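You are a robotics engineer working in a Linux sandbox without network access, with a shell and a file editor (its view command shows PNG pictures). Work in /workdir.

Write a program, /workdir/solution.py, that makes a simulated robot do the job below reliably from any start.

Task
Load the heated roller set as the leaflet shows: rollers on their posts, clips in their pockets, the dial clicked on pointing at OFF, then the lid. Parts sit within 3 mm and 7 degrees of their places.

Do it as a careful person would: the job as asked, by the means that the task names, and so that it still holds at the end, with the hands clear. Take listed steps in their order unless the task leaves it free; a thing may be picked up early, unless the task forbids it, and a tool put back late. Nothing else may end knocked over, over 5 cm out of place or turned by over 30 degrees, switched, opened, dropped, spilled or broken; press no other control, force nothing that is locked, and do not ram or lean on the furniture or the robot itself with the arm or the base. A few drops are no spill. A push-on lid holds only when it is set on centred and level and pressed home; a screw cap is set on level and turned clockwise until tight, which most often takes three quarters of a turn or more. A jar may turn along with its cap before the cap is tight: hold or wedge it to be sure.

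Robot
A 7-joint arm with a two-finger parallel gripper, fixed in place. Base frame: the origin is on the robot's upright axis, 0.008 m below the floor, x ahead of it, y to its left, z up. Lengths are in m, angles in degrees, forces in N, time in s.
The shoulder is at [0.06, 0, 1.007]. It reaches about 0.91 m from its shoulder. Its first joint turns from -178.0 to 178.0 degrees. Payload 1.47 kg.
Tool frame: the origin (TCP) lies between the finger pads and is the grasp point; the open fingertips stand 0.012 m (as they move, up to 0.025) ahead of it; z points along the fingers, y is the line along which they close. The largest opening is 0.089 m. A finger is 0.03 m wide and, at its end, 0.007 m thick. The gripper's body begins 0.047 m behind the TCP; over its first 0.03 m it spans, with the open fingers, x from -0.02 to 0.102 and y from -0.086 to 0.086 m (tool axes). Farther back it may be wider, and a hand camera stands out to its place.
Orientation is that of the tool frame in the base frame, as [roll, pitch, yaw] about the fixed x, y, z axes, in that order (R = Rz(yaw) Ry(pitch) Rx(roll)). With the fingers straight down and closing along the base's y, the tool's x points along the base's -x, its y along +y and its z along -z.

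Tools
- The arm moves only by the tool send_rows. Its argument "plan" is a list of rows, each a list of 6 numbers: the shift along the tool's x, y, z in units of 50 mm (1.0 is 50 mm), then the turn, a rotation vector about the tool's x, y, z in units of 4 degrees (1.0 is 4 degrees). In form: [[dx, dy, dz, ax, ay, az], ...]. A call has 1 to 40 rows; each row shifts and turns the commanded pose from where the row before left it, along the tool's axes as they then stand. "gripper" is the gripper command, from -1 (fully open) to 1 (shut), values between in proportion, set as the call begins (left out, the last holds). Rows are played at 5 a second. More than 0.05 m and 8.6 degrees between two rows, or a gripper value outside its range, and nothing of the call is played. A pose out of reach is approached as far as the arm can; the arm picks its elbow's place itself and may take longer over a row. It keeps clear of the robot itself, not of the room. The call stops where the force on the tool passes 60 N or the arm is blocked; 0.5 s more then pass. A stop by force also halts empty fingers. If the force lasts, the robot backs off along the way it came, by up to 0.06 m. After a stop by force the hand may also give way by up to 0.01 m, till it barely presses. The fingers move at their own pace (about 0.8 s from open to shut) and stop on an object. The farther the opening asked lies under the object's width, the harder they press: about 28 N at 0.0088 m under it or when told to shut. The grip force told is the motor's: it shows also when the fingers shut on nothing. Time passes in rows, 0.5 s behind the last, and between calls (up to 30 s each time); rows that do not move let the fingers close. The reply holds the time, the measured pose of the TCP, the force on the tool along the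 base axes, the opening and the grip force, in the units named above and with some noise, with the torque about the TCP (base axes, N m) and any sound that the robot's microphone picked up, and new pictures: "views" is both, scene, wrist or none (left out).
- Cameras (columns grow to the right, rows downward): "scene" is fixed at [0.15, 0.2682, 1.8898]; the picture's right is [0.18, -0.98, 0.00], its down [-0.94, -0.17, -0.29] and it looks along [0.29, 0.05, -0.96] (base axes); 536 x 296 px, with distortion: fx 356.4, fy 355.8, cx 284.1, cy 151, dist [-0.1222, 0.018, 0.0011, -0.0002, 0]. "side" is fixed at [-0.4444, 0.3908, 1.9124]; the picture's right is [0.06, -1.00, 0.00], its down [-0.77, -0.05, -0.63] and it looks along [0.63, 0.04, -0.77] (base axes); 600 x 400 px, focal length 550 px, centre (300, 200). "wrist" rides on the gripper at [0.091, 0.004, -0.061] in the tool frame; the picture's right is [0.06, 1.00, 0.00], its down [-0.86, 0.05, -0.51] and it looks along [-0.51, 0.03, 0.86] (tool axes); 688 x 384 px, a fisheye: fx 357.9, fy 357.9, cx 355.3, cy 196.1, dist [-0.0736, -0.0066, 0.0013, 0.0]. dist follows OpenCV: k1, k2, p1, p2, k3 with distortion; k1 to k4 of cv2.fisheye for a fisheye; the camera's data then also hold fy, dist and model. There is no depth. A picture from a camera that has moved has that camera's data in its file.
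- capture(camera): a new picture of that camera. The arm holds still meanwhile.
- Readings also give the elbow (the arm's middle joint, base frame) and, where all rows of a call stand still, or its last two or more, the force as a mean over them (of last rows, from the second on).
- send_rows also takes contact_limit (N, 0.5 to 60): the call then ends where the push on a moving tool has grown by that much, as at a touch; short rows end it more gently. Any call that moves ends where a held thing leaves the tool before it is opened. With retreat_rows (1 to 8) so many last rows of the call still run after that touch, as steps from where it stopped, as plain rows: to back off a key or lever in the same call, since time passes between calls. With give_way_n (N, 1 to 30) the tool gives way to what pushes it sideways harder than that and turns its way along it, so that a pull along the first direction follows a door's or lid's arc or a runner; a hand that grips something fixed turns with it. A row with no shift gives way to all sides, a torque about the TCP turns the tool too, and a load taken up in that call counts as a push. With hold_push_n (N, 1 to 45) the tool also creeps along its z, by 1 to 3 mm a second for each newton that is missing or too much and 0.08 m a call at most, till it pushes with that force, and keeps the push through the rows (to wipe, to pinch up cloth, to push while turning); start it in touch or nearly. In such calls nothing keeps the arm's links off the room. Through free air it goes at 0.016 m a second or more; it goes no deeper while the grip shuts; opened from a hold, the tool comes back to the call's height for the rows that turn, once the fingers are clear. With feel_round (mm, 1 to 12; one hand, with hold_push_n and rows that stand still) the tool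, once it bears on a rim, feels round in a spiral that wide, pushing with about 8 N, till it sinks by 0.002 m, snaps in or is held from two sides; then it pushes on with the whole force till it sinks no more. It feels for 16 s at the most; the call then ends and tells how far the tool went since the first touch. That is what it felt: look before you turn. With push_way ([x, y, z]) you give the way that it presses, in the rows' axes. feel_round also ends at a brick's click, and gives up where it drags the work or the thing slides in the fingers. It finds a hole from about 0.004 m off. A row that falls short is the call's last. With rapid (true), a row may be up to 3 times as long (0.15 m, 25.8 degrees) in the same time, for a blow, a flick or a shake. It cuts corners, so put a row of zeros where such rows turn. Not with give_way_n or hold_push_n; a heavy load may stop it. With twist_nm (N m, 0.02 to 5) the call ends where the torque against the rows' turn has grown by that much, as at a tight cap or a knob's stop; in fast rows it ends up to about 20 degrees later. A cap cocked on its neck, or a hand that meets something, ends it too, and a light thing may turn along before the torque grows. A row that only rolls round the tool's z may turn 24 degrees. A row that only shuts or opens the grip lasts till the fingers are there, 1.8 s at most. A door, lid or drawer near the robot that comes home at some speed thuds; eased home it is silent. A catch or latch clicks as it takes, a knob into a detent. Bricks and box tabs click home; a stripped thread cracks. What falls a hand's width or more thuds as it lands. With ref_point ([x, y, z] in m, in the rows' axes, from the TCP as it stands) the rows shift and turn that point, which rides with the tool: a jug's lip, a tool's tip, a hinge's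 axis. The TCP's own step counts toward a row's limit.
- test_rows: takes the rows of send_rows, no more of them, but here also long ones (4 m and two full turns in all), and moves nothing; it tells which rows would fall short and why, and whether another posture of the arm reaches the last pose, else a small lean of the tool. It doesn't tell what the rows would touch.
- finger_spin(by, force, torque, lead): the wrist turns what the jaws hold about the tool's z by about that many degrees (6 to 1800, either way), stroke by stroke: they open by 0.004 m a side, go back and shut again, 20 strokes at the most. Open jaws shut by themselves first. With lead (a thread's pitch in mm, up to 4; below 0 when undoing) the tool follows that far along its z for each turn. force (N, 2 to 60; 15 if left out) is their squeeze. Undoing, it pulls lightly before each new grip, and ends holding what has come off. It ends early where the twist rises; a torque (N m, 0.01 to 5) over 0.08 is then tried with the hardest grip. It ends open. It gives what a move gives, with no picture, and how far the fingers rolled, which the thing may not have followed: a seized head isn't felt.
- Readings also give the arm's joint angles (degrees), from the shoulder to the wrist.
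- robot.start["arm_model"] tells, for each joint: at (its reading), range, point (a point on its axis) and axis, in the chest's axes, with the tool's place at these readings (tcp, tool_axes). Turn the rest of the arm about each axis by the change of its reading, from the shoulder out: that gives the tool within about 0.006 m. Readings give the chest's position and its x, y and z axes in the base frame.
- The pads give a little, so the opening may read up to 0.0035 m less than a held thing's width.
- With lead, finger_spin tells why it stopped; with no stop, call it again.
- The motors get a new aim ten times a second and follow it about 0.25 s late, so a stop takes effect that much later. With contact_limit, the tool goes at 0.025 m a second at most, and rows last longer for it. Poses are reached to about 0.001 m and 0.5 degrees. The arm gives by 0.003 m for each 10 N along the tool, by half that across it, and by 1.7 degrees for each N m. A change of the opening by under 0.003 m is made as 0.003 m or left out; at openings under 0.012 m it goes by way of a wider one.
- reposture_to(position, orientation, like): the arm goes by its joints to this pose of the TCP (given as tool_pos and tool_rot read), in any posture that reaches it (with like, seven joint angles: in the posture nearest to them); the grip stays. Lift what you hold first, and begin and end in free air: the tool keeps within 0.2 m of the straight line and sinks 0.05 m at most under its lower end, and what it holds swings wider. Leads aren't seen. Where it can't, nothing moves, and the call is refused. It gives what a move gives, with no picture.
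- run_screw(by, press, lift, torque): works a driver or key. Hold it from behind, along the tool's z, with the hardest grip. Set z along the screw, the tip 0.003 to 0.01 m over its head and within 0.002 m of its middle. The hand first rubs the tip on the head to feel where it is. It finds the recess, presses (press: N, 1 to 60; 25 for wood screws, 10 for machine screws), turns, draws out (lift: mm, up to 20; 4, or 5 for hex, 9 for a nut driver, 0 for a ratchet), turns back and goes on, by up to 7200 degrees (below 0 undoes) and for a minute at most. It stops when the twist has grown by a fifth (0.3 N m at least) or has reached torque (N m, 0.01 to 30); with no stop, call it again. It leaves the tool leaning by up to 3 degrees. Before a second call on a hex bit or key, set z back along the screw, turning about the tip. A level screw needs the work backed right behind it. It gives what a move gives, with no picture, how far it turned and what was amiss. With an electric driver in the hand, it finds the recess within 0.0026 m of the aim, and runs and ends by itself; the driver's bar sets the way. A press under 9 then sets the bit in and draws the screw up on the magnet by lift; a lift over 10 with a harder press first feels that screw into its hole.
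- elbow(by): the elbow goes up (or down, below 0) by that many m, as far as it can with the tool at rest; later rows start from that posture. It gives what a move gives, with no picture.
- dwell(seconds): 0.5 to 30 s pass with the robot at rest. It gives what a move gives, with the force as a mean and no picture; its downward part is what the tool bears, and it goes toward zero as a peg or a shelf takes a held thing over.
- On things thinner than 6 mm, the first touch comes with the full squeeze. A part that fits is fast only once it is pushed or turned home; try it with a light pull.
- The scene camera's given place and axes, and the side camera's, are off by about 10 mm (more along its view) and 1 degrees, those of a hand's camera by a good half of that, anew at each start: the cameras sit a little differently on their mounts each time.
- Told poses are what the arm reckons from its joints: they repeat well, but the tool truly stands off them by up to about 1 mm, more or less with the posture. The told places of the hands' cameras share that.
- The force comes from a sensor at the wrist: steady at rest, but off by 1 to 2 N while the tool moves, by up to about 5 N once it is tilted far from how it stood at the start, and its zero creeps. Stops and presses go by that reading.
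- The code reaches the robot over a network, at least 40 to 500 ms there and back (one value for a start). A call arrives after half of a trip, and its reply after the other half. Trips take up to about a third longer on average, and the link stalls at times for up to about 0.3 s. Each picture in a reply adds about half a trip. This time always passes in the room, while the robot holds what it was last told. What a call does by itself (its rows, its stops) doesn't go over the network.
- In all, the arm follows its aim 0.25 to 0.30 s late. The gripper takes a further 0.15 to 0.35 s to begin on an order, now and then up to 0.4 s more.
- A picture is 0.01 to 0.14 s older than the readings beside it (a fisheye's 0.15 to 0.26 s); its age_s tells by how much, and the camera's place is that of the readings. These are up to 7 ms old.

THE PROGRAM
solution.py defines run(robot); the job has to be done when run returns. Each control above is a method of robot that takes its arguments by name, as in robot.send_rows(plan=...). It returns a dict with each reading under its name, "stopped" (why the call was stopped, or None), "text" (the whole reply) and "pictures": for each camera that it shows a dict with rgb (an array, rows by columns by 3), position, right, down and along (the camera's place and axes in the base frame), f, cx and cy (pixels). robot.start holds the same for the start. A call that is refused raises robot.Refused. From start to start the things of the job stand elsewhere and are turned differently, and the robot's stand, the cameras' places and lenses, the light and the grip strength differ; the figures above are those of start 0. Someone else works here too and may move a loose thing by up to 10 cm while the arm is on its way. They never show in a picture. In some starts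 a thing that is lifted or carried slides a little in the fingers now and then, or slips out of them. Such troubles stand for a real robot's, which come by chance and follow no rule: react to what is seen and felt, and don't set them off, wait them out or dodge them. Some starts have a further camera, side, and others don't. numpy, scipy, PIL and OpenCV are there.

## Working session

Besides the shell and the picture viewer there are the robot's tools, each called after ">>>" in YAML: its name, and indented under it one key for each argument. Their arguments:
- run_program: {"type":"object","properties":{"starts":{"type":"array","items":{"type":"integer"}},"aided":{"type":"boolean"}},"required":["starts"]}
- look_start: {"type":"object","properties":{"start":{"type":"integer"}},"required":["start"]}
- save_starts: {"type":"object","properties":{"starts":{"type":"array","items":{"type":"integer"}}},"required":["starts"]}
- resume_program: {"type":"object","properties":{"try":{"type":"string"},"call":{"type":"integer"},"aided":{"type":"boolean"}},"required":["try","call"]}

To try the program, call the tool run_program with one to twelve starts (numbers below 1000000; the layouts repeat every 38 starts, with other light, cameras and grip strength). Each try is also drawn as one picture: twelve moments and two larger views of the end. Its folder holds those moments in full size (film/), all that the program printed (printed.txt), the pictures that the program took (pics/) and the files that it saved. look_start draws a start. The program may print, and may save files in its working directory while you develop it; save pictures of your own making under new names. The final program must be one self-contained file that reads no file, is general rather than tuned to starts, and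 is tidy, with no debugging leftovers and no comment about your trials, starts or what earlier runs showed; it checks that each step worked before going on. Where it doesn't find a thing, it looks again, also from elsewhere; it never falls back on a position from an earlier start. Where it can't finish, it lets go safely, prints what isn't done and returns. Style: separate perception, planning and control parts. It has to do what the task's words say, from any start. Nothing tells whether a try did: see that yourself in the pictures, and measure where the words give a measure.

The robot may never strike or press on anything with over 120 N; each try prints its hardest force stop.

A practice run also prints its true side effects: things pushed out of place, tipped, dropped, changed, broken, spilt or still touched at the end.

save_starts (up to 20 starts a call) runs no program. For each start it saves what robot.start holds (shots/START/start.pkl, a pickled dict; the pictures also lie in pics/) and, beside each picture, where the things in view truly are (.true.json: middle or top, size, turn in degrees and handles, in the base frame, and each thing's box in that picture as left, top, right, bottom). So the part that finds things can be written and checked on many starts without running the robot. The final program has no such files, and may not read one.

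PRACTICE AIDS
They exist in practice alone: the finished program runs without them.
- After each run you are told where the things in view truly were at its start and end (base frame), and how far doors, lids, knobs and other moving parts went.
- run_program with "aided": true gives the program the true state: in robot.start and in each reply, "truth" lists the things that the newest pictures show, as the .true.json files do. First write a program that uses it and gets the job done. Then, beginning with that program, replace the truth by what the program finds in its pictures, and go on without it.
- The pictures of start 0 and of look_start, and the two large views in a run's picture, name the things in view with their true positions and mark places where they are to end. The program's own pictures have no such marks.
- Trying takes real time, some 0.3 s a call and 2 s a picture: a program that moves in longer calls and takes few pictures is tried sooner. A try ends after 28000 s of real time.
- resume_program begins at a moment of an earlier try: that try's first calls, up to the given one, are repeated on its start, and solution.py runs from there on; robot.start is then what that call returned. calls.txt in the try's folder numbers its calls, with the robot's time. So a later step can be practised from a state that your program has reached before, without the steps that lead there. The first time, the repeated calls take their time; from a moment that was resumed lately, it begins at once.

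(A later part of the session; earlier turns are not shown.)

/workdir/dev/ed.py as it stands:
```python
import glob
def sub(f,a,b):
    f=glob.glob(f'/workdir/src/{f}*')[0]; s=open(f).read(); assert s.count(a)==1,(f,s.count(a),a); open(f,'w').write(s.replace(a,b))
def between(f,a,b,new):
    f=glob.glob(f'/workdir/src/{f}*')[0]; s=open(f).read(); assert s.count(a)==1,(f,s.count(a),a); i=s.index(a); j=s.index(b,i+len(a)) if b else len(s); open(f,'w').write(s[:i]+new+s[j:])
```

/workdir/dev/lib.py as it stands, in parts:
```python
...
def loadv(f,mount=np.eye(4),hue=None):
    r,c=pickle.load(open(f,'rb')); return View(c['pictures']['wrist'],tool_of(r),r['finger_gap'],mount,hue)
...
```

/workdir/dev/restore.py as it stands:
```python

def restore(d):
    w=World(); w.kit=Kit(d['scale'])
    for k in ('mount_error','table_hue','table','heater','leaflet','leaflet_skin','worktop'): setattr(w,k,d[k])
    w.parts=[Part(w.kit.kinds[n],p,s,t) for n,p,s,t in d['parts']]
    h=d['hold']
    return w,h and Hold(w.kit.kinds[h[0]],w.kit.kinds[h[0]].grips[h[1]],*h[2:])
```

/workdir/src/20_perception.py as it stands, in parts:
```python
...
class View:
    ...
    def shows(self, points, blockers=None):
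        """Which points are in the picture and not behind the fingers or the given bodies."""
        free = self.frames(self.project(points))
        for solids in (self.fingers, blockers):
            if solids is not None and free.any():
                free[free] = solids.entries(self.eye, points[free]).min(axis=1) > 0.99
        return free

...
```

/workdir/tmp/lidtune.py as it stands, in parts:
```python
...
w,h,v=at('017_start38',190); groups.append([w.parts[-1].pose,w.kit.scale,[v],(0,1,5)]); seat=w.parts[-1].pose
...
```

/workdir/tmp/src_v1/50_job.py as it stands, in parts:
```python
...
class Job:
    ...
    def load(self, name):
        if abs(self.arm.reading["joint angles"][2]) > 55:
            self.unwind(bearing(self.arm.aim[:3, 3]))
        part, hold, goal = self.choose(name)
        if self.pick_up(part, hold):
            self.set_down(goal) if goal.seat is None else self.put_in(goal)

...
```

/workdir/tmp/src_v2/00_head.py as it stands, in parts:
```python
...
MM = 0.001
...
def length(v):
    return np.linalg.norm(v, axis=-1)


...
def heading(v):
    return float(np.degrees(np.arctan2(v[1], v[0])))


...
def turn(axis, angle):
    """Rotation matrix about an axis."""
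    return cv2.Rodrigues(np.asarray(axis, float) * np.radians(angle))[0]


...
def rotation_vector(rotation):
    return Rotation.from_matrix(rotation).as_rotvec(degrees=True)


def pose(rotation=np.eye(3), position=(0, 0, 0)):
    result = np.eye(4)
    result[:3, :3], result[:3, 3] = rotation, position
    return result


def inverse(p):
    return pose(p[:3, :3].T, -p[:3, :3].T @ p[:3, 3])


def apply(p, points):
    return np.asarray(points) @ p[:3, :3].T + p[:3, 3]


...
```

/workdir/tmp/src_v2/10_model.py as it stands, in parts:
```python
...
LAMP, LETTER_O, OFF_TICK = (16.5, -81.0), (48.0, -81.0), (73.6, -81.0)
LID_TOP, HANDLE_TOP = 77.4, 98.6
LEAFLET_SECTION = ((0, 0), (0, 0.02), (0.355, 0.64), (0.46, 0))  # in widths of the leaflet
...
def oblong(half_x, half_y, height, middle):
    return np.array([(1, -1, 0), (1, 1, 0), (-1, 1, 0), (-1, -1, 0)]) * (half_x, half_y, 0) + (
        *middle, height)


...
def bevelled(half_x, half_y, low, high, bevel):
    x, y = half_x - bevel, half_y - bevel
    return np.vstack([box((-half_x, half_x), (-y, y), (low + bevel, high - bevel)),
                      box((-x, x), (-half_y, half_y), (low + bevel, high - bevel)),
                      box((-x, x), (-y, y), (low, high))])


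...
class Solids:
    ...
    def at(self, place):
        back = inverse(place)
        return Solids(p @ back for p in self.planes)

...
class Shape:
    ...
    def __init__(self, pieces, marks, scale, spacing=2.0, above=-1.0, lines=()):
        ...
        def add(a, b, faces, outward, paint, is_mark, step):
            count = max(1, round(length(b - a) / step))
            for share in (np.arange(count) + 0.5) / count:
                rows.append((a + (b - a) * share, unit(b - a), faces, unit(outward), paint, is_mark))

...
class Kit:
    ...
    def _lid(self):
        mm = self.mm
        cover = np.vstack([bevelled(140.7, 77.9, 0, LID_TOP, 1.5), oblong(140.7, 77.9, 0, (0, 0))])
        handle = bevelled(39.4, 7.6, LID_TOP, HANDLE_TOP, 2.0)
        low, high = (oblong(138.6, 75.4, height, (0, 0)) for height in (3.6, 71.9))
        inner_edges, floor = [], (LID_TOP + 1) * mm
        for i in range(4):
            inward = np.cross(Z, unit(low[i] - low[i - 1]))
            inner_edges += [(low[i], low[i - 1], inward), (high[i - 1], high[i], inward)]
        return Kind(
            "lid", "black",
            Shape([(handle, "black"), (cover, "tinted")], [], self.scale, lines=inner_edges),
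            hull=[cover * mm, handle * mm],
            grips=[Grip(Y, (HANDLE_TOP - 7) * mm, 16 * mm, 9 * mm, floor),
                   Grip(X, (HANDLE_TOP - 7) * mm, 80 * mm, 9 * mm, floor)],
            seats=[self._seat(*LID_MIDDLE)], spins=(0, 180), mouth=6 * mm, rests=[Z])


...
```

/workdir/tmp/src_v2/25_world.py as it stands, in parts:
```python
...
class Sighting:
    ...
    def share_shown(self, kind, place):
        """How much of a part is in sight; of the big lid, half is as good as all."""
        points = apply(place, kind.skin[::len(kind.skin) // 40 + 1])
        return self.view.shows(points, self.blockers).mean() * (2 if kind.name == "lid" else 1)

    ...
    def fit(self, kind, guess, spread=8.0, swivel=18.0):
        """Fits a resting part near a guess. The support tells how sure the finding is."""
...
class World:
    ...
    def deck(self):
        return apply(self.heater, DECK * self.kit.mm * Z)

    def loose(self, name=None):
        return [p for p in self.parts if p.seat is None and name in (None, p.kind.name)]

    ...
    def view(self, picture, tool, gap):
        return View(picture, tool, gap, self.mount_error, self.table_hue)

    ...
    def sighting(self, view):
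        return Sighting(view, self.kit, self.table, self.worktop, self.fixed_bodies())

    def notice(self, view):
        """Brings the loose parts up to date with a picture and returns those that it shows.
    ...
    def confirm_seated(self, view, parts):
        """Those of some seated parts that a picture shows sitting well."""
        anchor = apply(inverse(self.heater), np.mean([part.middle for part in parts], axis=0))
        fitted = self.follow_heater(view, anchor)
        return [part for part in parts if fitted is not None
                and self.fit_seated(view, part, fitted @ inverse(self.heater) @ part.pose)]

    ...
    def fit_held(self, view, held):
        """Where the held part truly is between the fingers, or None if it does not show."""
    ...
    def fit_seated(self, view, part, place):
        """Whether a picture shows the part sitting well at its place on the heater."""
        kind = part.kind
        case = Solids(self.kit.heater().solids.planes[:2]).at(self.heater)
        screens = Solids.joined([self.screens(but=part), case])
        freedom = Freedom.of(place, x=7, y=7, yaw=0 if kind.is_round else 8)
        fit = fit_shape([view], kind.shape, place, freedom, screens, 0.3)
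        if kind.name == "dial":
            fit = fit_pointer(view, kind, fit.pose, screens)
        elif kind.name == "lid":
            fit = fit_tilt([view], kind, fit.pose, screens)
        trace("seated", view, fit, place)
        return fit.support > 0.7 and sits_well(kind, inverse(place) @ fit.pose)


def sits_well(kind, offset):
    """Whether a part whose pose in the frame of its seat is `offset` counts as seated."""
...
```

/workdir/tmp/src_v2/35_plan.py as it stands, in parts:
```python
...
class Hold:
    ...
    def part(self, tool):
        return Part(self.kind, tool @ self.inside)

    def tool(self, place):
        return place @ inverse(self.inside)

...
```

View /workdir/tmp/a.png

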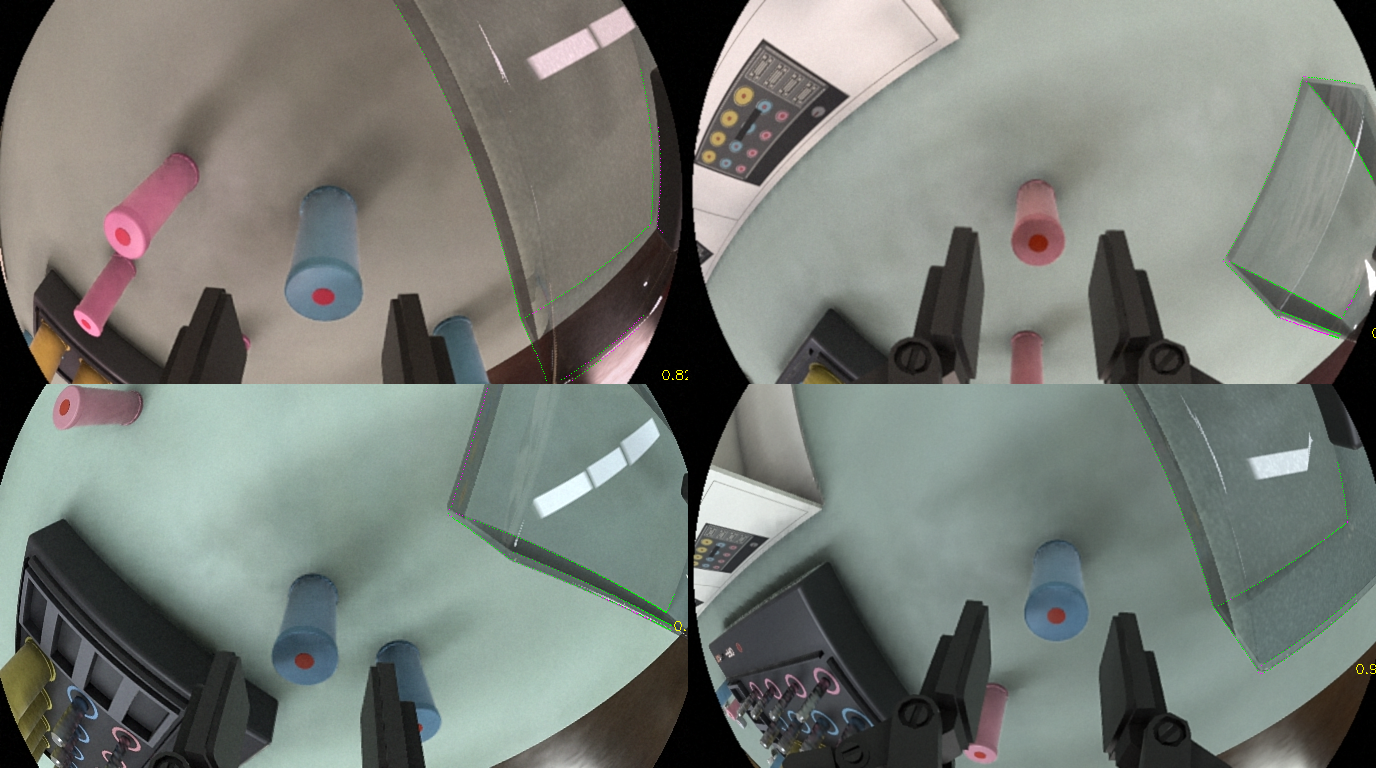

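```bash
cd /workdir && python - <<'E'
exec(open('dev/ed.py').read())
between('25','    def share_shown','    def filling','''    def share_shown(self, kind, place):
        """How much of a part is in sight; of the lid, its handle and half of it are as good as all."""
        whole, core = (self.view.shows(apply(place, points[::len(points) // 40 + 1]), self.blockers).mean()
                       for points in (kind.skin, kind.core))
        return min(2 * whole, 1.5 * core) if kind.name == "lid" else whole

''')
E
for d in runs/018_*; do echo $d; awk '/choose lid/{p=1} p' $d/log.txt | grep -E '^ (pick|held|slid|heater|seated|mouth|down)' | cut -c1-120; done; cat tmp/lidtune.py
```

```text
runs/018_start100
 pick #495 s=0.93 d=[-3.79  0.94 -1.41] e=[ 0. -0. -0.]
 held #501 s=0.95 d=[-0.27  0.29  0.66] e=[-0.    0.08 -0.  ]
 heater #501 s=0.80 d=[-0.71  1.66 -0.09] e=[-0.02  0.02  0.04]
 mouth [-0.2   0.07 -5.  ] [-1.2 -0.1 -3. ] (0, 0)
 down 0.59 [-1.2 -0.1 -3. ]
 heater #508 s=0.82 d=[ 0.08 -0.22  0.2 ] e=[-0.    0.03  0.02]
 seated #508 s=0.88 d=[-0.09  0.19  1.63] e=[ 0.09  0.04 -0.39]
runs/018_start111
 pick #379 s=0.89 d=[4.14 3.71 1.49] e=[-0.1   0.    0.29]
 held #385 s=0.96 d=[0.04 0.47 1.28] e=[0.   0.12 0.  ]
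 pick #390 s=0.70 d=[0.61 1.28 0.22] e=[-0.01  0.    0.01]
 pick #392 s=0.83 d=[ 3.35 -0.57 -0.01] e=[-0.    0.   -0.12]
 held #398 s=0.88 d=[1.25 0.28 1.63] e=[0.   0.24 0.  ]
 slid #398 s=0.91 d=[-1.01  0.27  1.66] e=[ 0.    0.28 -0.  ]
 heater #398 s=0.80 d=[0.26 0.04 0.9 ] e=[-0.05  0.03 -0.14]
 mouth [ 2.38 -0.04 -5.02] [ 0.5  2.7 -2.1] (0, 0)
 down 0.65 [ 0.5  2.7 -2.1]
 heater #405 s=0.78 d=[-0.16  0.01  1.24] e=[-0.07  0.03  0.06]
 seated #405 s=0.74 d=[ 0.94 -0.95  0.32] e=[ 0.03  0.34 -0.2 ]
runs/018_start77
 pick #385 s=0.92 d=[-3.31 -1.58 -2.77] e=[ 0.03 -0.   -0.03]
 held #392 s=0.98 d=[-0.23  1.   -0.22] e=[ 0.   0.3 -0. ]
 pick #397 s=0.98 d=[-3.07  1.45 -2.59] e=[ 0.26 -0.   -0.31]
 pick #399 s=0.93 d=[-1.08  0.33  0.  ] e=[-0.  -0.  -0.1]
 held #405 s=0.76 d=[-0.25  2.19  2.41] e=[ 0.   -0.33 -0.  ]
 slid #405 s=0.95 d=[ 0.48 -0.24  5.91] e=[ 0.   -0.27  0.  ]
 heater #405 s=0.94 d=[ 0.04 -0.42 -0.63] e=[-0.08  0.08  0.03]
 held #408 s=0.96 d=[0.12 0.32 0.13] e=[ 0.    0.01 -0.  ]
 heater #408 s=0.90 d=[ 0.01  0.3  -0.53] e=[-0.11  0.13  0.01]
 mouth [ 0.27 -0.15 -5.09] [ 0.1 -0.6 -2.2] (0, 0)
 down 0.53 [ 0.1 -0.6 -2.2]
 heater #415 s=0.89 d=[ 0.03 -0.04 -0.21] e=[-0.09  0.13  0.06]
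 seated #415 s=0.87 d=[0.46 0.29 0.96] e=[ 0.17  0.07 -0.33]
runs/018_start78
 pick #332 s=0.94 d=[ 1.53 -0.74  0.26] e=[ 0.01  0.   -0.05]
 held #337 s=0.95 d=[-0.39  0.25  0.37] e=[-0.   -0.67 -0.  ]
 heater #337 s=0.84 d=[-0.77 -0.69  0.74] e=[ 0.03 -0.12  0.02]
 mouth [-0.56 -0.43 -5.97] [ 0.3  0.  -2.9] (0, 0)
 down 0.14 [ 0.3  0.  -2.9]
 heater #344 s=0.74 d=[-0.08  0.01  0.93] e=[ 0.09 -0.16  0.07]
 seated #344 s=0.84 d=[-0.3  -1.07  0.33] e=[-0.02 -0.05 -0.04]
runs/018_start80
 pick #330 s=0.89 d=[0.14 0.89 0.08] e=[-0.01 -0.    0.02]
 held #337 s=0.97 d=[-0.11 -0.12  0.62] e=[-0.    0.02 -0.  ]
 pick #342 s=0.97 d=[-2.36  1.05 -1.37] e=[ 0.    0.   -0.01]
 pick #344 s=0.98 d=[ 0.36  0.62 -0.  ] e=[-0.    0.    0.07]
 held #349 s=0.94 d=[-0.05  0.72  0.5 ] e=[-0.   -0.18 -0.  ]
 heater #349 s=0.81 d=[-1.43 -0.21  0.29] e=[-0.01  0.   -0.09]
 mouth [ 0.6   0.31 -5.32] [ 0.5  0.2 -3.5] (0, 0)
 down 0.5 [ 0.5  0.2 -3.5]
 heater #356 s=0.92 d=[ 0.46 -0.24  0.12] e=[0.03 0.03 0.04]
 seated #356 s=0.87 d=[ 0.72 -0.52  1.33] e=[ 0.18 -0.23  0.16]
runs/018_start89
 pick #362 s=0.99 d=[0.42 0.08 0.51] e=[ 0.13  0.   -0.11]
 held #368 s=0.96 d=[-2.01  0.02  2.36] e=[0.   0.16 0.  ]
 heater #368 s=0.84 d=[-0.08 -0.16 -0.15] e=[ 0.05  0.02 -0.  ]
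 mouth [-0.82 -0.2  -4.97] [ 1.7  0.3 -1.1] (0, 0)
 down 0.62 [ 1.7  0.3 -1.1]
 heater #375 s=0.85 d=[-0.35 -0.11  0.34] e=[-0.08  0.02  0.05]
 seated #375 s=0.84 d=[-0.93  0.6   2.2 ] e=[-0.15  0.22 -0.08]
exec(open('/workdir/dev/lib.py').read())
from scipy.spatial import cKDTree
P0=dict(px=141.,py=78.3,top=77.,wx=138.,wy=75.3,wtop=74.,wbot=0.,hx=39.5,hy=7.7,htop=97.5)
def make(p,scale,sp=2.0):
    globals().update({'_'+k:v for k,v in p.items()})
    pieces=[(bevelled(_hx,_hy,_top,_htop,2.0),'black'),(np.vstack([bevelled(_px,_py,0,_top,1.5),oblong(_px,_py,0,(0,0))]),'tinted')]
    lo,hi=oblong(_wx,_wy,_wbot,(0,0)),oblong(_wx,_wy,_wtop,(0,0)); lines=[]
    for i in range(4):
        n=np.cross(Z,unit(lo[i]-lo[i-1])); lines+=[(lo[i],lo[i-1],n),(hi[i-1],hi[i],n)]
    return Shape(pieces,[],scale,sp,lines=lines)
groups=[]
for run in ('012_start38','012_start39','012_start40','012_start51'):
    w,_=restore(pickle.load(open(f'runs/{run}/s0022.pkl','rb'))); lid=w.loose('lid')[0]
    vs=[loadv(f,w.mount_error,w.table_hue) for f in sorted(glob.glob(f'runs/{run}/p00[01]*.pkl'))]
    if run=='012_start38': vs.append(at('017_start38',116)[2])
    vs=[v for v in vs if v.shows(apply(lid.pose,lid.kind.skin)).mean()>.5]
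    groups.append([lid.pose,w.kit.scale,vs,(0,1,5)]); print(run,len(vs))
for n in (121,161):
    w,h,v=at('017_start38',n); groups.append([h.part(v.tool).pose,w.kit.scale,[v],range(6)])
w,h,v=at('017_start38',190); groups.append([w.parts[-1].pose,w.kit.scale,[v],(0,1,5)]); seat=w.parts[-1].pose
p=dict(P0)
for it in range(4):
    rows=[];rhs=[];W=[];nf=sum(len(g[3]) for g in groups);k0=0; ims=[]
    for g in groups:
        place,sc,vs,free=g; S=make(p,sc)
        fr=Freedom.of(place,x=5,y=4,yaw=2) if len(free)==3 else Freedom.of(place@pose(position=.09*Z),x=5,y=2,z=3,pitch=2,roll=1,yaw=1)
        f=fit_shape(vs,S,place,fr,None,.3); print(' ',round(f.support,2),(inverse(place)@f.pose)[:3,3]/MM,end=''); g[0]=place=f.pose
        Pr=Probes(vs,S,place,None,2000); Pr.scan(3,.3); o,r=Pr.edges()
        key=lambda S:np.hstack([S.points/MM,S.outward*.5])
        idx=cKDTree(S.points).query(Pr.own_points)[1]
        J=[]
        for k in p:
            S2=make(dict(p,**{k:p[k]+.01}),sc); j=cKDTree(key(S2)).query(key(S)[idx])[1]; d=S2.points[j]-S.points[idx]; t=S.tangents[idx]; d-=t*(d*t).sum(1)[:,None]; d[length(d)>3e-5]=0
            J.append(((Pr.by_view(View.project,apply(place,Pr.own_points+d))-Pr.pixels)*Pr.normals).sum(1)*100)
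        K=np.zeros((nf,len(o)))
        for k in free: K[k0]=Pr.shifts(place@small_motion(np.eye(6)[k]*.1)@inverse(place))*10; k0+=1
        rows.append(np.vstack([J,K]).T); rhs.append(o); W.append(r)
        Q=Probes(vs[-1:],S,place,None,2000); Q.scan(3,.3); ims.append(draw(vs[-1],[Fit(place,f.support,Q)],1))
    A=np.vstack(rows); b=np.concatenate(rhs); w=np.concatenate(W); x=np.zeros(A.shape[1])
    for sp in (2,1,1,.6,.6,.6):
        Wt=w/(1+((b-A@x)/sp)**2); N=A.T@(A*Wt[:,None])+np.eye(len(x))*3; x=np.linalg.solve(N,A.T@(Wt*b))
    for k,d in zip(p,x): p[k]=round(float(p[k]+d),2)
    print('\n',p,np.median(abs(b)[w>.3]),np.median(abs(b-A@x)[w>.3]))
print(np.sqrt(np.diag(np.linalg.inv(N)))[:11]); print(inverse(seat)@groups[-1][0])
show([ims[0],ims[1],ims[4],ims[6]])
```

```bash
cd /workdir && python tmp/f.py 2 1.2 018_start111:392:pick 018_start111:398:held 018_start111:405:seated 018_start77:399:pick 018_start77:405:held 018_start77:405:slid; awk '/#399/{p=1} p' runs/018_start77/log.txt | grep '#' | head -14 | cut -c1-230
```

```text
  #399 picture ['wrist']
 pick #399 s=0.93 d=[-1.08  0.33  0.  ] e=[-0.  -0.  -0.1]
  #400 t=725.3 send1  p=[0.4229, 0.5458, 0.8827] r=[179.9, -0.4, 100.8] F=[-0.6, -0.6, 0.2] gap=0.0312 g=0.0 q=[24, 56, 58, 69, -45, 77, -23]  
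  #401 t=727.3 send7 {'contact_limit': 4} p=[0.4235, 0.5448, 0.8495] r=[180.0, -0.3, 100.8] F=[0.0, -0.4, 0.2] gap=0.0312 g=0.0 q=[23, 57, 56, 72, -46, 73, -22]  
  #402 t=729.1 send3 {'gripper': 1.0} p=[0.4236, 0.5447, 0.8496] r=[179.9, -0.3, 100.7] F=[0.15, -0.52, 0.42] gap=0.0153 g=27.8 q=[23, 57, 56, 72, -46, 73, -22]  
  #403 t=735.9 send29  p=[0.6662, 0.212, 0.9619] r=[-179.8, 0.1, -35.9] F=[0.8, -0.3, -2.3] gap=0.0147 g=28.0 q=[-4, 42, 39, 67, -25, 80, 68]  
  #404 t=737.0 send3 {'contact_limit': 5} p=[0.6668, 0.2116, 0.9587] r=[-179.8, 0.1, -35.9] F=[-0.18, -0.52, -2.14] gap=0.0147 g=27.5 q=[-4, 42, 39, 67, -25, 79, 68]  
  #405 picture ['wrist']
 held #405 s=0.76 d=[-0.25  2.19  2.41] e=[ 0.   -0.33 -0.  ]
 slid #405 s=0.95 d=[ 0.48 -0.24  5.91] e=[ 0.   -0.27  0.  ]
 heater #405 s=0.94 d=[ 0.04 -0.42 -0.63] e=[-0.08  0.08  0.03]
  #406 t=739.2 send6  p=[0.666, 0.212, 0.9673] r=[-179.8, 0.1, -35.9] F=[-0.5, -0.5, -1.5] gap=0.0147 g=28.0 q=[-4, 41, 39, 66, -24, 80, 67]  
  #407 t=740.4 send3 {'contact_limit': 5} p=[0.6661, 0.2122, 0.9644] r=[-179.8, 0.1, -35.9] F=[-0.32, -0.6, -2.24] gap=0.0147 g=27.6 q=[-4, 41, 39, 66, -25, 80, 67]  
  #408 picture ['wrist']
```

View /workdir/tmp/a.png

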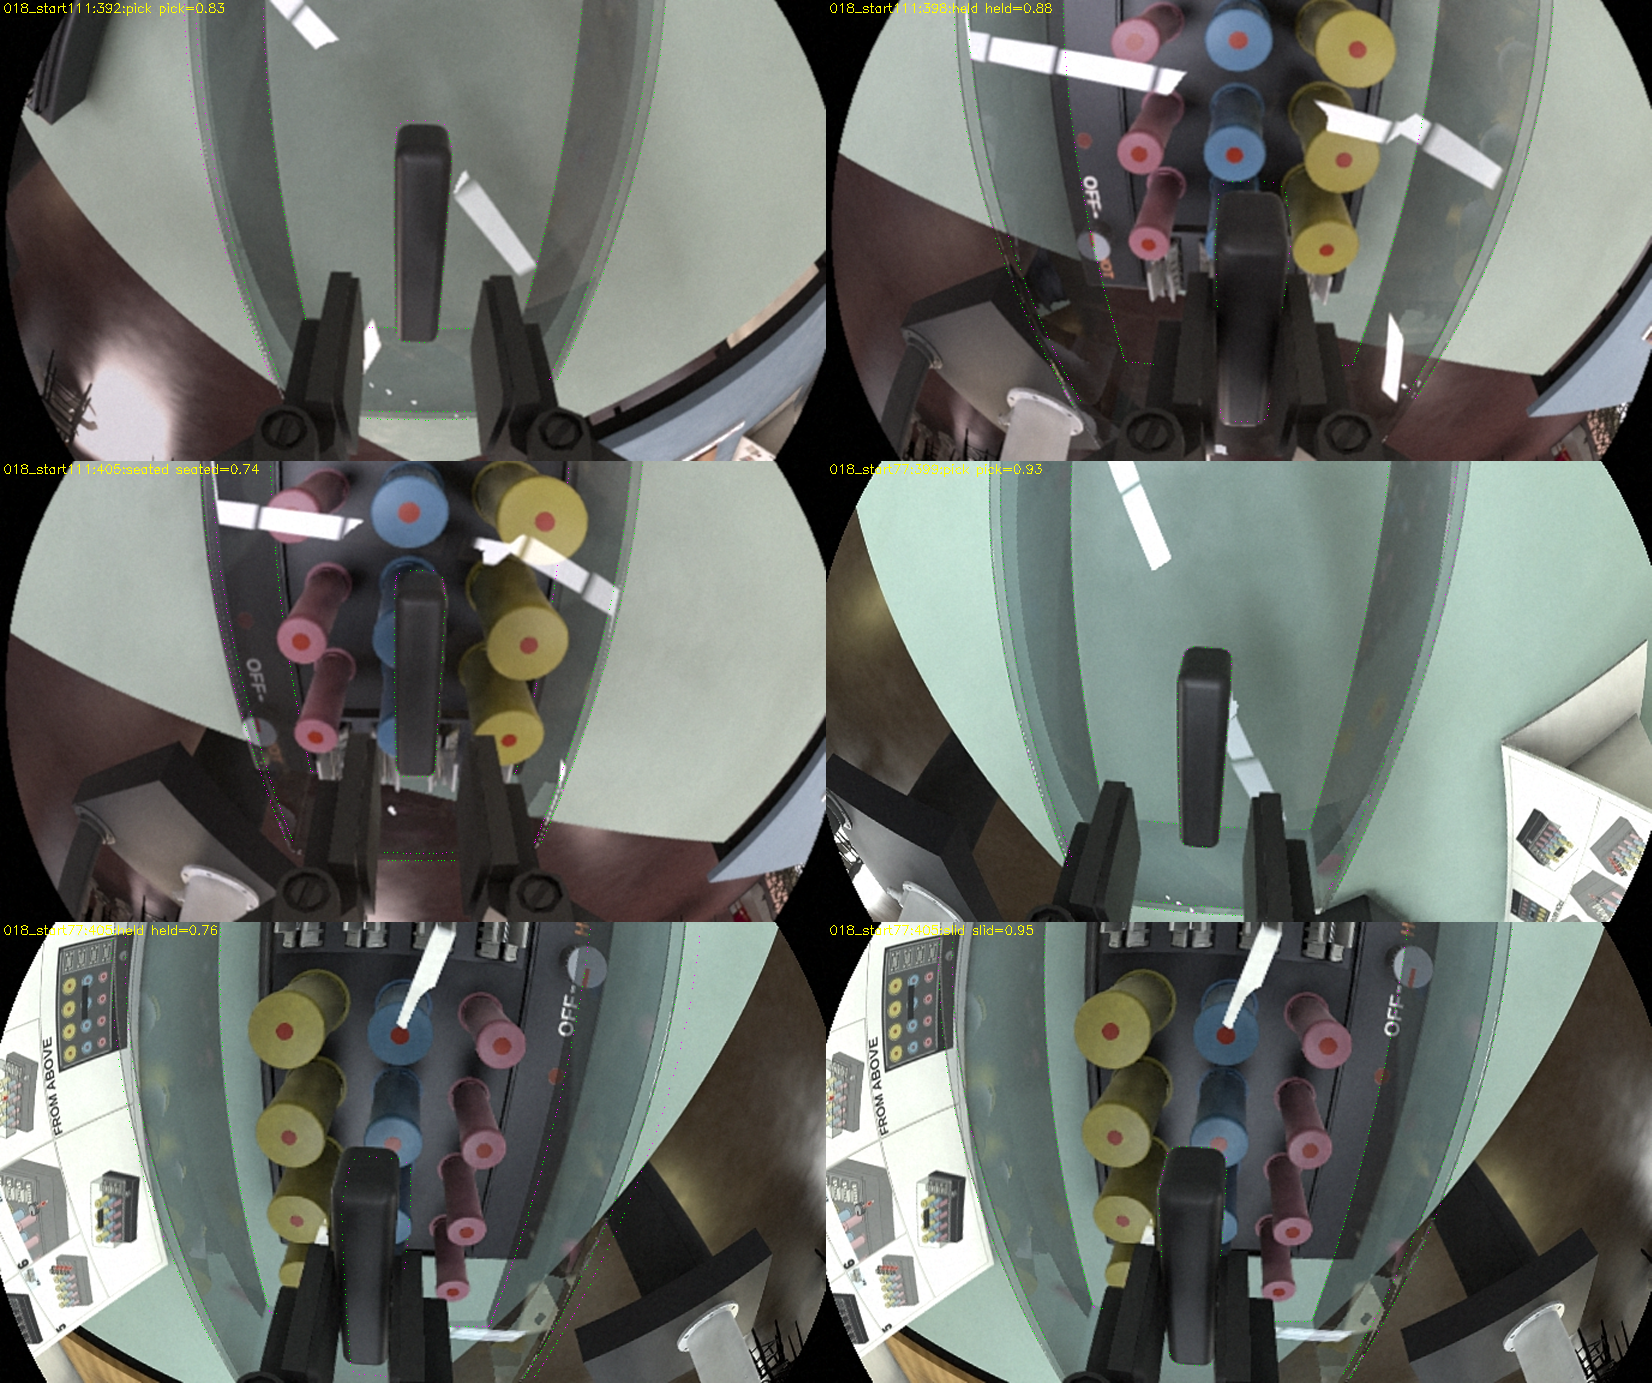

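```bash
cd /workdir && python - <<'E'
exec(open('dev/ed.py').read())
sub('10','count = max(1, round(length(b - a) / step))','count = np.clip(round(length(b - a) / step), 1, 36)')
sub('10','[], self.scale, lines=inner_edges)','[], self.scale, 1.0, lines=inner_edges)')
E
cat > tmp/lidtune2.py <<'E'
src=open('/workdir/tmp/lidtune.py').read()
exec(src[:src.index('groups=[]')].replace('sp=2.0','sp=1.0'))
P0=dict(px=140.7,py=77.9,top=77.4,wx=138.6,wy=75.4,wtop=71.9,wbot=3.6,hx=39.4,hy=7.6,htop=98.6)
body=src[src.index('p=dict(P0)'):src.index('print(np.sqrt')].replace("print(' ',round(f.support,2),(inverse(place)@f.pose)[:3,3]/MM,end='')","sup.append(round(f.support,2))").replace("    print('\\n',p,","    res=(p,").replace("ims=[]","ims=[];sup=[]")
for d in sorted(glob.glob('runs/018_*')):
    L=open(d+'/log.txt').read(); L=L[L.index('choose lid'):]
    import re
    groups=[]
    for tag,n in dict((n,(t,n)) for t,n in re.findall(r' (pick|held|slid|seated) #(\d+)',L)).values():
        n=int(n); w,h,v=at(d[5:],n); P=pickle.load(open(f'{d}/f{n:04d}_{tag}.pkl','rb'))[0]
        if tag=='seated': P=pose(turn(Z,heading(P[:3,0])),(*P[:2,3],w.deck[2]))
        vs=[v]
        if not groups:
            vs=[loadv(f,w.mount_error,w.table_hue) for f in sorted(glob.glob(f'{d}/p00[01]*.pkl'))]
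            vs=[u for u in vs if u.shows(apply(P,w.kit.kinds['lid'].skin)).mean()>.5]+[v]
        groups.append([P,w.kit.scale,vs,(0,1,5) if tag in('pick','seated') else range(6)])
    exec(body); print(d,round(w.kit.scale,3),res[0],np.array(res[1:]),np.array(sup))
E
python tmp/lidtune2.py
```

```text
Traceback (most recent call last):
  File "/workdir/tmp/lidtune2.py", line 17, in <module>
    exec(body); print(d,round(w.kit.scale,3),res[0],np.array(res[1:]),np.array(sup))
                              ^^^^^
AttributeError: 'numpy.ndarray' object has no attribute 'kit'
```

```bash
cd /workdir && sed -i 's/round(w.kit.scale,3)/round(sc,3)/' tmp/lidtune2.py && python tmp/lidtune2.py
```

```text
-0.06577545076976307 0.932 {'px': 140.68, 'py': 78.03, 'top': 75.74, 'wx': 139.97, 'wy': 75.38, 'wtop': 70.7, 'wbot': 2.28, 'hx': 39.17, 'hy': 7.73, 'htop': 96.22} [0.408 0.412] [0.76 0.92 0.8 ]
-0.0495258036017388 0.948 {'px': 141.21, 'py': 78.64, 'top': 75.14, 'wx': 138.95, 'wy': 75.94, 'wtop': 70.25, 'wbot': 0.73, 'hx': 39.44, 'hy': 7.55, 'htop': 96.22} [0.398 0.397] [0.85 0.94 0.95 0.98 0.91 0.75]
0.11280734305551988 0.938 {'px': 139.5, 'py': 77.13, 'top': 79.38, 'wx': 137.57, 'wy': 74.99, 'wtop': 73.53, 'wbot': 5.26, 'hx': 38.78, 'hy': 7.58, 'htop': 100.38} [0.384 0.386] [0.84 0.99 0.99 0.98 0.95 0.96 0.75]
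0.08035265147220799 1.018 {'px': 140.42, 'py': 77.63, 'top': 77.26, 'wx': 139.2, 'wy': 75.78, 'wtop': 70.69, 'wbot': 2.09, 'hx': 38.75, 'hy': 7.56, 'htop': 97.9} [0.568 0.564] [0.78 0.93 0.79]
-0.006560657592845492 0.971 {'px': 140.53, 'py': 77.94, 'top': 76.94, 'wx': 138.33, 'wy': 75.49, 'wtop': 71.61, 'wbot': 2.77, 'hx': 39.3, 'hy': 7.6, 'htop': 97.51} [0.258 0.257] [0.87 0.97 0.99 1.   0.95 0.78]
-0.0862092086618475 0.933 {'px': 140.47, 'py': 77.53, 'top': 76.91, 'wx': 138.89, 'wy': 75.47, 'wtop': 70.73, 'wbot': 2.07, 'hx': 39.34, 'hy': 7.66, 'htop': 97.17} [0.282 0.275] [0.86 0.96 0.81]
```

```bash
cd /workdir && ls runs/018_start111 | grep -v pkl; ls runs/018_start111/pics | head -5; for d in runs/018_*; do grep -h survey $d/log.txt | head -1; grep -ih 'heater\b.*size\|truly' $d/printed.txt | head -2 | cut -c1-400; done; cat runs/018_start111/printed.txt | cut -c1-300 | head -20
```

```text
calls.txt
film
film.png
log.txt
pics
printed.txt
solution.py
000_scene.json
000_scene.png
000_side.json
000_side.png
000_wrist.json
survey [0.5391 0.1377 0.7467] -144.6 0.9315 18 []
survey [0.4713 0.32   0.7357] -112.2 0.9477 18 []
survey [0.6554 0.1961 0.7481] -36.4 0.9377 18 []
survey [ 0.4535 -0.1126  0.7366] -167.1 1.018 18 []
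survey [0.5434 0.298  0.7414] -40.7 0.9713 18 []
survey [0.5903 0.27   0.7446] 118.1 0.9331 18 []
survey [0.4713 0.32   0.7357] -112.2 0.9477 18 []
Setback: no lid part was found that the hand can take
Done: the set is loaded and closed.
 cpu 19
```

>>> save_starts:
  starts: [77,78,80,89,100,111]

```text
shots/77: start.pkl, pics/000_scene.true.json, pics/000_wrist.true.json, pics/000_side.true.json
shots/78: start.pkl, pics/000_scene.true.json, pics/000_wrist.true.json, pics/000_side.true.json
shots/80: start.pkl, pics/000_scene.true.json, pics/000_wrist.true.json, pics/000_side.true.json
shots/89: start.pkl, pics/000_scene.true.json, pics/000_wrist.true.json, pics/000_side.true.json
shots/100: start.pkl, pics/000_scene.true.json, pics/000_wrist.true.json, pics/000_side.true.json
shots/111: start.pkl, pics/000_scene.true.json, pics/000_wrist.true.json, pics/000_side.true.json
```

```bash
cd /workdir && python - <<'E'
import json,glob
for s in (100,111,77,78,80,89):
    T=json.load(open(f'shots/{s}/pics/000_scene.true.json'))['things']
    print(s,[{k:v for k,v in t.items() if 'box' not in k} for t in T[:2]],len(T), [t['name'] for t in T][-3:])
E
```

```text
100 [{'name': 'roller heater', 'centre': [0.539, 0.138, 0.79], 'size': [0.271, 0.192, 0.085], 'yaw': -145.0, 'tilt': 0, 'foot_top_z': [0.748, 0.833]}, {'name': 'large heated roller', 'centre': [0.444, 0.418, 0.777], 'size': [0.034, 0.034, 0.059], 'yaw': -60.0, 'tilt': 0, 'foot_top_z': [0.748, 0.806]}] 16 ['white roller clip', 'white roller clip', 'white roller clip']
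111 [{'name': 'roller heater', 'centre': [0.471, 0.319, 0.78], 'size': [0.276, 0.196, 0.087], 'yaw': -112.0, 'tilt': 0, 'foot_top_z': [0.737, 0.824]}, {'name': 'large heated roller', 'centre': [0.292, 0.406, 0.767], 'size': [0.034, 0.034, 0.06], 'yaw': -26.0, 'tilt': 0, 'foot_top_z': [0.737, 0.797]}] 16 ['white roller clip', 'white roller clip', 'white roller clip']
77 [{'name': 'roller heater', 'centre': [0.655, 0.197, 0.791], 'size': [0.271, 0.193, 0.085], 'yaw': -36.0, 'tilt': 0, 'foot_top_z': [0.749, 0.834]}, {'name': 'large heated roller', 'centre': [0.605, 0.47, 0.778], 'size': [0.034, 0.034, 0.059], 'yaw': -147.0, 'tilt': 0, 'foot_top_z': [0.748, 0.807]}] 16 ['white roller clip', 'white roller clip', 'white roller clip']
78 [{'name': 'roller heater', 'centre': [0.454, -0.113, 0.784], 'size': [0.295, 0.21, 0.093], 'yaw': -167.0, 'tilt': 0, 'foot_top_z': [0.737, 0.83]}, {'name': 'large heated roller', 'centre': [0.518, 0.048, 0.769], 'size': [0.037, 0.037, 0.064], 'yaw': 127.0, 'tilt': 0, 'foot_top_z': [0.737, 0.802]}] 16 ['white roller clip', 'white roller clip', 'white roller clip']
80 [{'name': 'roller heater', 'centre': [0.544, 0.297, 0.786], 'size': [0.282, 0.2, 0.088], 'yaw': -41.0, 'tilt': 0, 'foot_top_z': [0.742, 0.83]}, {'name': 'large heated roller', 'centre': [0.465, 0.161, 0.772], 'size': [0.035, 0.035, 0.061], 'yaw': -55.0, 'tilt': 0, 'foot_top_z': [0.742, 0.803]}] 16 ['white roller clip', 'white roller clip', 'white roller clip']
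89 [{'name': 'roller heater', 'centre': [0.591, 0.27, 0.787], 'size': [0.271, 0.192, 0.085], 'yaw': 118.0, 'tilt': 0, 'foot_top_z': [0.745, 0.83]}, {'name': 'large heated roller', 'centre': [0.529, 0.054, 0.774], 'size': [0.034, 0.034, 0.059], 'yaw': -35.0, 'tilt': 0, 'foot_top_z': [0.745, 0.804]}] 16 ['white roller clip', 'white roller clip', 'white roller clip']
```

```bash
cd /workdir && python - <<'E'
exec(open('dev/ed.py').read())
sub('10','LID_TOP, HANDLE_TOP = 77.4, 98.6','LID_TOP, HANDLE_TOP = 76.9, 97.7')
sub('10','bevelled(140.7, 77.9, 0, LID_TOP, 1.5), oblong(140.7, 77.9, 0, (0, 0))','bevelled(140.6, 77.9, 0, LID_TOP, 1.5), oblong(140.6, 77.9, 0, (0, 0))')
sub('10','bevelled(39.4, 7.6,','bevelled(39.2, 7.6,')
sub('10','(oblong(138.6, 75.4, height, (0, 0)) for height in (3.6, 71.9))','(oblong(138.7, 75.5, height, (0, 0)) for height in (2.5, 71.2))')
sub('25','''        return fit.support > 0.7 and sits_well(kind, inverse(place) @ fit.pose)''','''        least = 0.6 if kind.name == "lid" else 0.7
        return fit.support > least and sits_well(kind, inverse(place) @ fit.pose)''')
E
cat > tmp/lidcheck.py <<'E'
exec(open('/workdir/dev/lib.py').read())
import re
def trace(tag,*a):
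    if a and isinstance(a[0],View) and tag!='heater':
        v,f,g=a; print('  ',tag,n,round(f.support,2),v.tool[:3,:3].T@(f.pose[:3,3]-g[:3,3])/MM,v.tool[:3,:3].T@rotation_vector(f.pose[:3,:3]@g[:3,:3].T))
for d in sorted(glob.glob('runs/'+sys.argv[1])):
    L=open(d+'/log.txt').read(); L=L[L.index('choose lid'):]; print(d)
    for tag,n in re.findall(r' (pick|held|seated) #(\d+)',L):
        n=int(n); w,h,v=at(d[5:],n)
        if tag=='pick':
            lid=w.loose('lid')[0]; lid.seen_from=1.0; print('   share',round(w.sighting(v).share_shown(lid.kind,lid.pose),2),end=''); w.notice(v)
        elif tag=='held': w.fit_held(v,h.part(v.tool))
        else: print('   ok' if w.confirm_seated(v,[w.parts[-1]]) else '   NOT')
E
python tmp/lidcheck.py '018*'
```

```text
runs/018_start100
   share 1.28   pick 495 0.94 [-3.382  0.916 -1.261] [ 0.001 -0.    -0.002]
   held 501 0.94 [0.075 0.295 0.197] [-0.     0.072 -0.   ]
   seated 508 0.9 [-0.081  0.252  1.152] [ 0.036  0.142 -0.452]
   ok
runs/018_start111
   share 1.5   pick 379 0.92 [4.077 3.409 1.464] [-0.117  0.001  0.325]
   held 385 0.96 [0.192 0.017 0.565] [-0.     0.122  0.   ]
   share 1.5   pick 390 0.87 [ 0.653 -0.215  0.238] [-0.005  0.     0.014]
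   share 1.18   pick 392 0.91 [ 2.03  -0.519 -0.004] [-0.     0.    -0.059]
   held 398 0.9 [-0.92   0.086  0.961] [ 0.     0.166 -0.   ]
   seated 405 0.82 [-0.538 -0.184  0.79 ] [-0.438  0.063 -0.011]
   ok
runs/018_start77
   share 1.28   pick 385 0.87 [-3.579 -2.067 -2.989] [-0.103  0.     0.123]
   held 392 0.94 [ 0.099  0.951 -0.71 ] [-0.     0.293  0.   ]
   share 1.38   pick 397 0.94 [-3.311  1.25  -2.788] [ 0.225 -0.    -0.267]
   share 1.28   pick 399 0.82 [-1.563  0.16   0.008] [-0.    -0.    -0.021]
   held 405 0.77 [3.387 2.017 2.267] [0.    0.251 0.   ]
   slid 405 0.97 [ 0.526 -0.275  5.331] [-0.    -0.274 -0.   ]
   held 408 0.98 [ 0.05   0.295 -0.449] [ 0.    -0.002 -0.   ]
   seated 415 0.89 [0.448 0.297 0.427] [ 0.157  0.062 -0.293]
   ok
runs/018_start78
   share 1.28   pick 332 0.89 [ 0.9   -0.794  0.154] [ 0.009  0.    -0.054]
   held 337 0.94 [-0.203  0.086 -0.246] [ 0.    -0.785  0.   ]
   seated 344 0.85 [-3.381 -0.942 -0.575] [-0.124 -0.105 -0.086]
   NOT
runs/018_start80
   share 1.45   pick 330 0.92 [0.173 0.743 0.102] [-0.02  -0.     0.034]
   held 337 0.97 [ 0.148  0.086 -0.201] [-0.    -0.124 -0.   ]
   share 1.5   pick 342 0.96 [-2.412  0.945 -1.402] [-0.004 -0.     0.007]
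   share 1.25   pick 344 0.92 [-0.387  0.566 -0.003] [-0.     0.     0.069]
   held 349 0.97 [ 0.164  0.739 -0.012] [-0.    -0.133  0.   ]
   seated 356 0.9 [ 0.823 -0.49   0.742] [ 0.144 -0.189  0.211]
   ok
runs/018_start89
   share 1.13   pick 362 0.98 [0.681 0.131 0.823] [ 0.121  0.    -0.1  ]
   held 368 0.96 [-1.639  0.063  2.102] [0.    0.245 0.   ]
   seated 375 0.88 [-0.245  0.292  1.144] [-0.084  0.013  0.087]
   ok
```

```bash
cd /workdir && for d in runs/018_*; do echo $d; grep -E '^ (choose|mouth|felt|down|pressed)' $d/log.txt | awk '/choose/{k=$2} /mouth/{m=m" "$0} /felt/{m=m" "substr($0,1,32) substr($0,length($0)-170)} /down/{ if (m~/felt/ || ($2>2 && k!="clip") || m~/mouth.*mouth/ || k=="dial") print k,m,$0; m=""} /pressed/{print}' ; done
```

```text
runs/018_start100
large   mouth [ 0.23 -0.73 -1.84] [-0.3 -0.4  0.2] (0, 0)  felt [-1.65 -1.6  -0.92]  of: [ axes: [[1.0, 0.0, 0.0], [0.0, 1.0, 0.0], [0.0, 0.0, 1.0]] stopped in row 2: it sank and bears again, or is held from two sides; the commanded pose is now the measured one  down -0.92 [-1.3  -0.96  3.69]
medium   mouth [ 0.   -0.52 -6.19] [-2.6 -1.6 -1. ] (0, 0)  down 8.73 [-1.5 -0.8 -0.2]
small   mouth [ 0.43  0.21 -6.62] [-1.5 -2.3  0.2] (0, 0)  down 18.5 [-1.5 -0.8  0.1]
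small   mouth [ 0.51  0.08 -1.33] [-1.3 -1.  -0.6] (0, 0)  felt [-0.05 -0.77 -0.3 ] z of:  axes: [[1.0, 0.0, 0.0], [0.0, 1.0, 0.0], [0.0, 0.0, 1.0]] stopped in row 2: it sank and bears again, or is held from two sides; the commanded pose is now the measured one  down -0.31 [-1.92 -0.83  2.64]
clip   mouth [ 0.2   0.28 -2.18] [-1.6 -0.4 -0.5] (0, 0)  mouth [ 1.42 -0.02 -2.17] [-1.6 -0.2  0.1] (1.2, 0)  mouth [-1.09  0.47 -5.97] [-1.5 -0.3 -0.5] (-1.2, 0)  down 2.89 [-2.2 -0.5  2.1]
dial   mouth [ 0.3  -0.46 -3.18] [-0.5  0.2 -1.1] (0, 0)  felt [ 0.42 -0.01 -0.66] 0.0, -, 0.0, 0.0], [0.0, 1.0, 0.0], [0.0, 0.0, 1.0]] heard: snap stopped in row 2: it sank and bears again, or is held from two sides; the commanded pose is now the measured one  down -0.66 [-1.71  0.36  2.97]
 pressed True [-0.48  0.08  0.59]
runs/018_start111
small   mouth [-0.09 -0.24 -7.26] [ 0.9  0.5 -0.4] (0, 0)  down 2.79 [2.6 1.  1.2]
clip   mouth [-0.47 -0.25 -2.04] [-0.1  0.3  0.6] (0, 0)  mouth [ 1.03  0.57 -6.64] [-0.1  0.5  0. ] (1.2, 0)  down 2.84 [-0.4  0.4  0.3]
clip   mouth [-0.79  0.88 -1.38] [-0.2  0.1  0.2] (0, 0)  mouth [ 0.71  0.63 -6.28] [-0.2  0.5  0.1] (1.2, 0)  down 3.2 [-0.3  0.4  0.5]
clip   mouth [-0.   -0.15 -2.19] [-0.3  0.5  0.5] (0, 0)  mouth [ 1.78 -0.83 -2.09] [-0.4  0.3  0.4] (1.2, 0)  mouth [-1.66 -0.07 -5.19] [ 0.   0.4 -0.2] (-1.2, 0)  down 2.18 [-0.4  0.3  2.7]
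dial   mouth [ 0.04 -0.39 -6.07] [-0.6  0.6  0. ] (0, 0)  down 0.56 [-0.6  0.6  0. ]
 pressed True [-5.3  -4.6  35.88]
runs/018_start77
large   mouth [ 0.53 -0.23 -1.41] [ 0.   0.4 -0.9] (0, 0)  felt [-0.23  0.31 -0.1 ] ol's z axes: [[1.0, 0.0, 0.0], [0.0, 1.0, 0.0], [0.0, 0.0, 1.0]] stopped in row 2: it sank and bears again, or is held from two sides; the commanded pose is now the measured one  down -0.12 [-0.51 -0.13  2.51]
clip   mouth [ 0.64 -0.06 -1.02] [-0.4 -0.5  0.9] (0, 0)  mouth [ 1.49 -0.05 -0.82] [-0.3 -1.1  0.9] (1.2, 0)  mouth [-1.03 -0.05 -5.12] [0.1 0.1 0.1] (-1.2, 0)  down 2.16 [ 0.5 -0.3  1.8]
clip   mouth [-0.93 -0.19 -0.69] [-0.3 -0.8  0.1] (0, 0)  mouth [ 0.8  -0.21 -5.39] [-0.1 -0.7  0.5] (1.2, 0)  down 3.99 [-0.5 -0.9  1.1]
dial   mouth [-0.49  0.33 -0.3 ] [-0.5 -0.8  0. ] (0, 0)  felt [-0.   -0.34  0.17] s z of axes: [[1.0, 0.0, 0.0], [0.0, 1.0, 0.0], [0.0, 0.0, 1.0]] stopped in row 2: it sank and bears again, or is held from two sides; the commanded pose is now the measured one  down 0.15 [-1.55 -1.    4.56]
 pressed True [-5.74 -1.34 12.76]
runs/018_start78
medium   mouth [ 0.16 -0.06 -1.51] [ 0.6 -0.2 -0.5] (0, 0)  felt [0.75 0.16 0.4 ] es: [-27.-170.0] the tool went since the first touch: [0.0, 0.0, 0.0] chest position: [0.0001, 0.0001, 1.007] chest axes: [[1.0, 0.0, -0.0001], [0.0, 1.0, 0.0], [0.0001, 0.0, 1.0]]  down 0.4 [-0.03 -0.24  4.57]
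small   mouth [-0.93  0.06 -6.39] [-0.1 -0.6  0.3] (0, 0)  down 2.51 [ 1.6 -2.2  0.6]
dial   mouth [ 0.12 -0.2  -5.95] [ 0.3 -0.3  0.2] (0, 0)  down 1.18 [ 0.3 -0.3  0.2]
 pressed True [-7.18  1.04 22.75]
runs/018_start80
large   mouth [-0.21 -0.01 -3.17] [ 1.3  0.6 -0.6] (0, 0)  felt [-5.87 -6.17 -0.56] .5, 27the tool went since the first touch: [-0.007, -0.0066, 0.0] chest position: [-0.0001, 0.0001, 1.007] chest axes: [[1.0, 0.0, 0.0], [0.0, 1.0, 0.0001], [0.0, -0.0001, 1.0]]  down -0.56 [0.63 0.54 4.24]
small   mouth [ 0.41  0.06 -2.31] [ 2.1  1.  -1. ] (0, 0)  felt [ 0.37 -0.1  -0.21] 14.5, 0] the tool went since the first touch: [0.0, -0.0004, 0.0] chest position: [-0.0003, 0.0002, 1.007] chest axes: [[1.0, 0.0, 0.0002], [0.0, 1.0, 0.0], [-0.0002, 0.0, 1.0]]  down -0.2 [0.69 1.54 4.2 ]
dial   mouth [-0.12 -0.75 -6.02] [ 0.2 -0.2 -0.9] (0, 0)  down 0.82 [ 0.2 -0.2 -0.9]
 pressed True [-5.03 -1.9  16.65]
runs/018_start89
dial   mouth [ 0.52 -0.24 -6.4 ] [ 0.7 -0.5  0. ] (0, 0)  down 0.13 [ 0.7 -0.5  0. ]
 pressed True [-3.31 -2.7  13.55]
```

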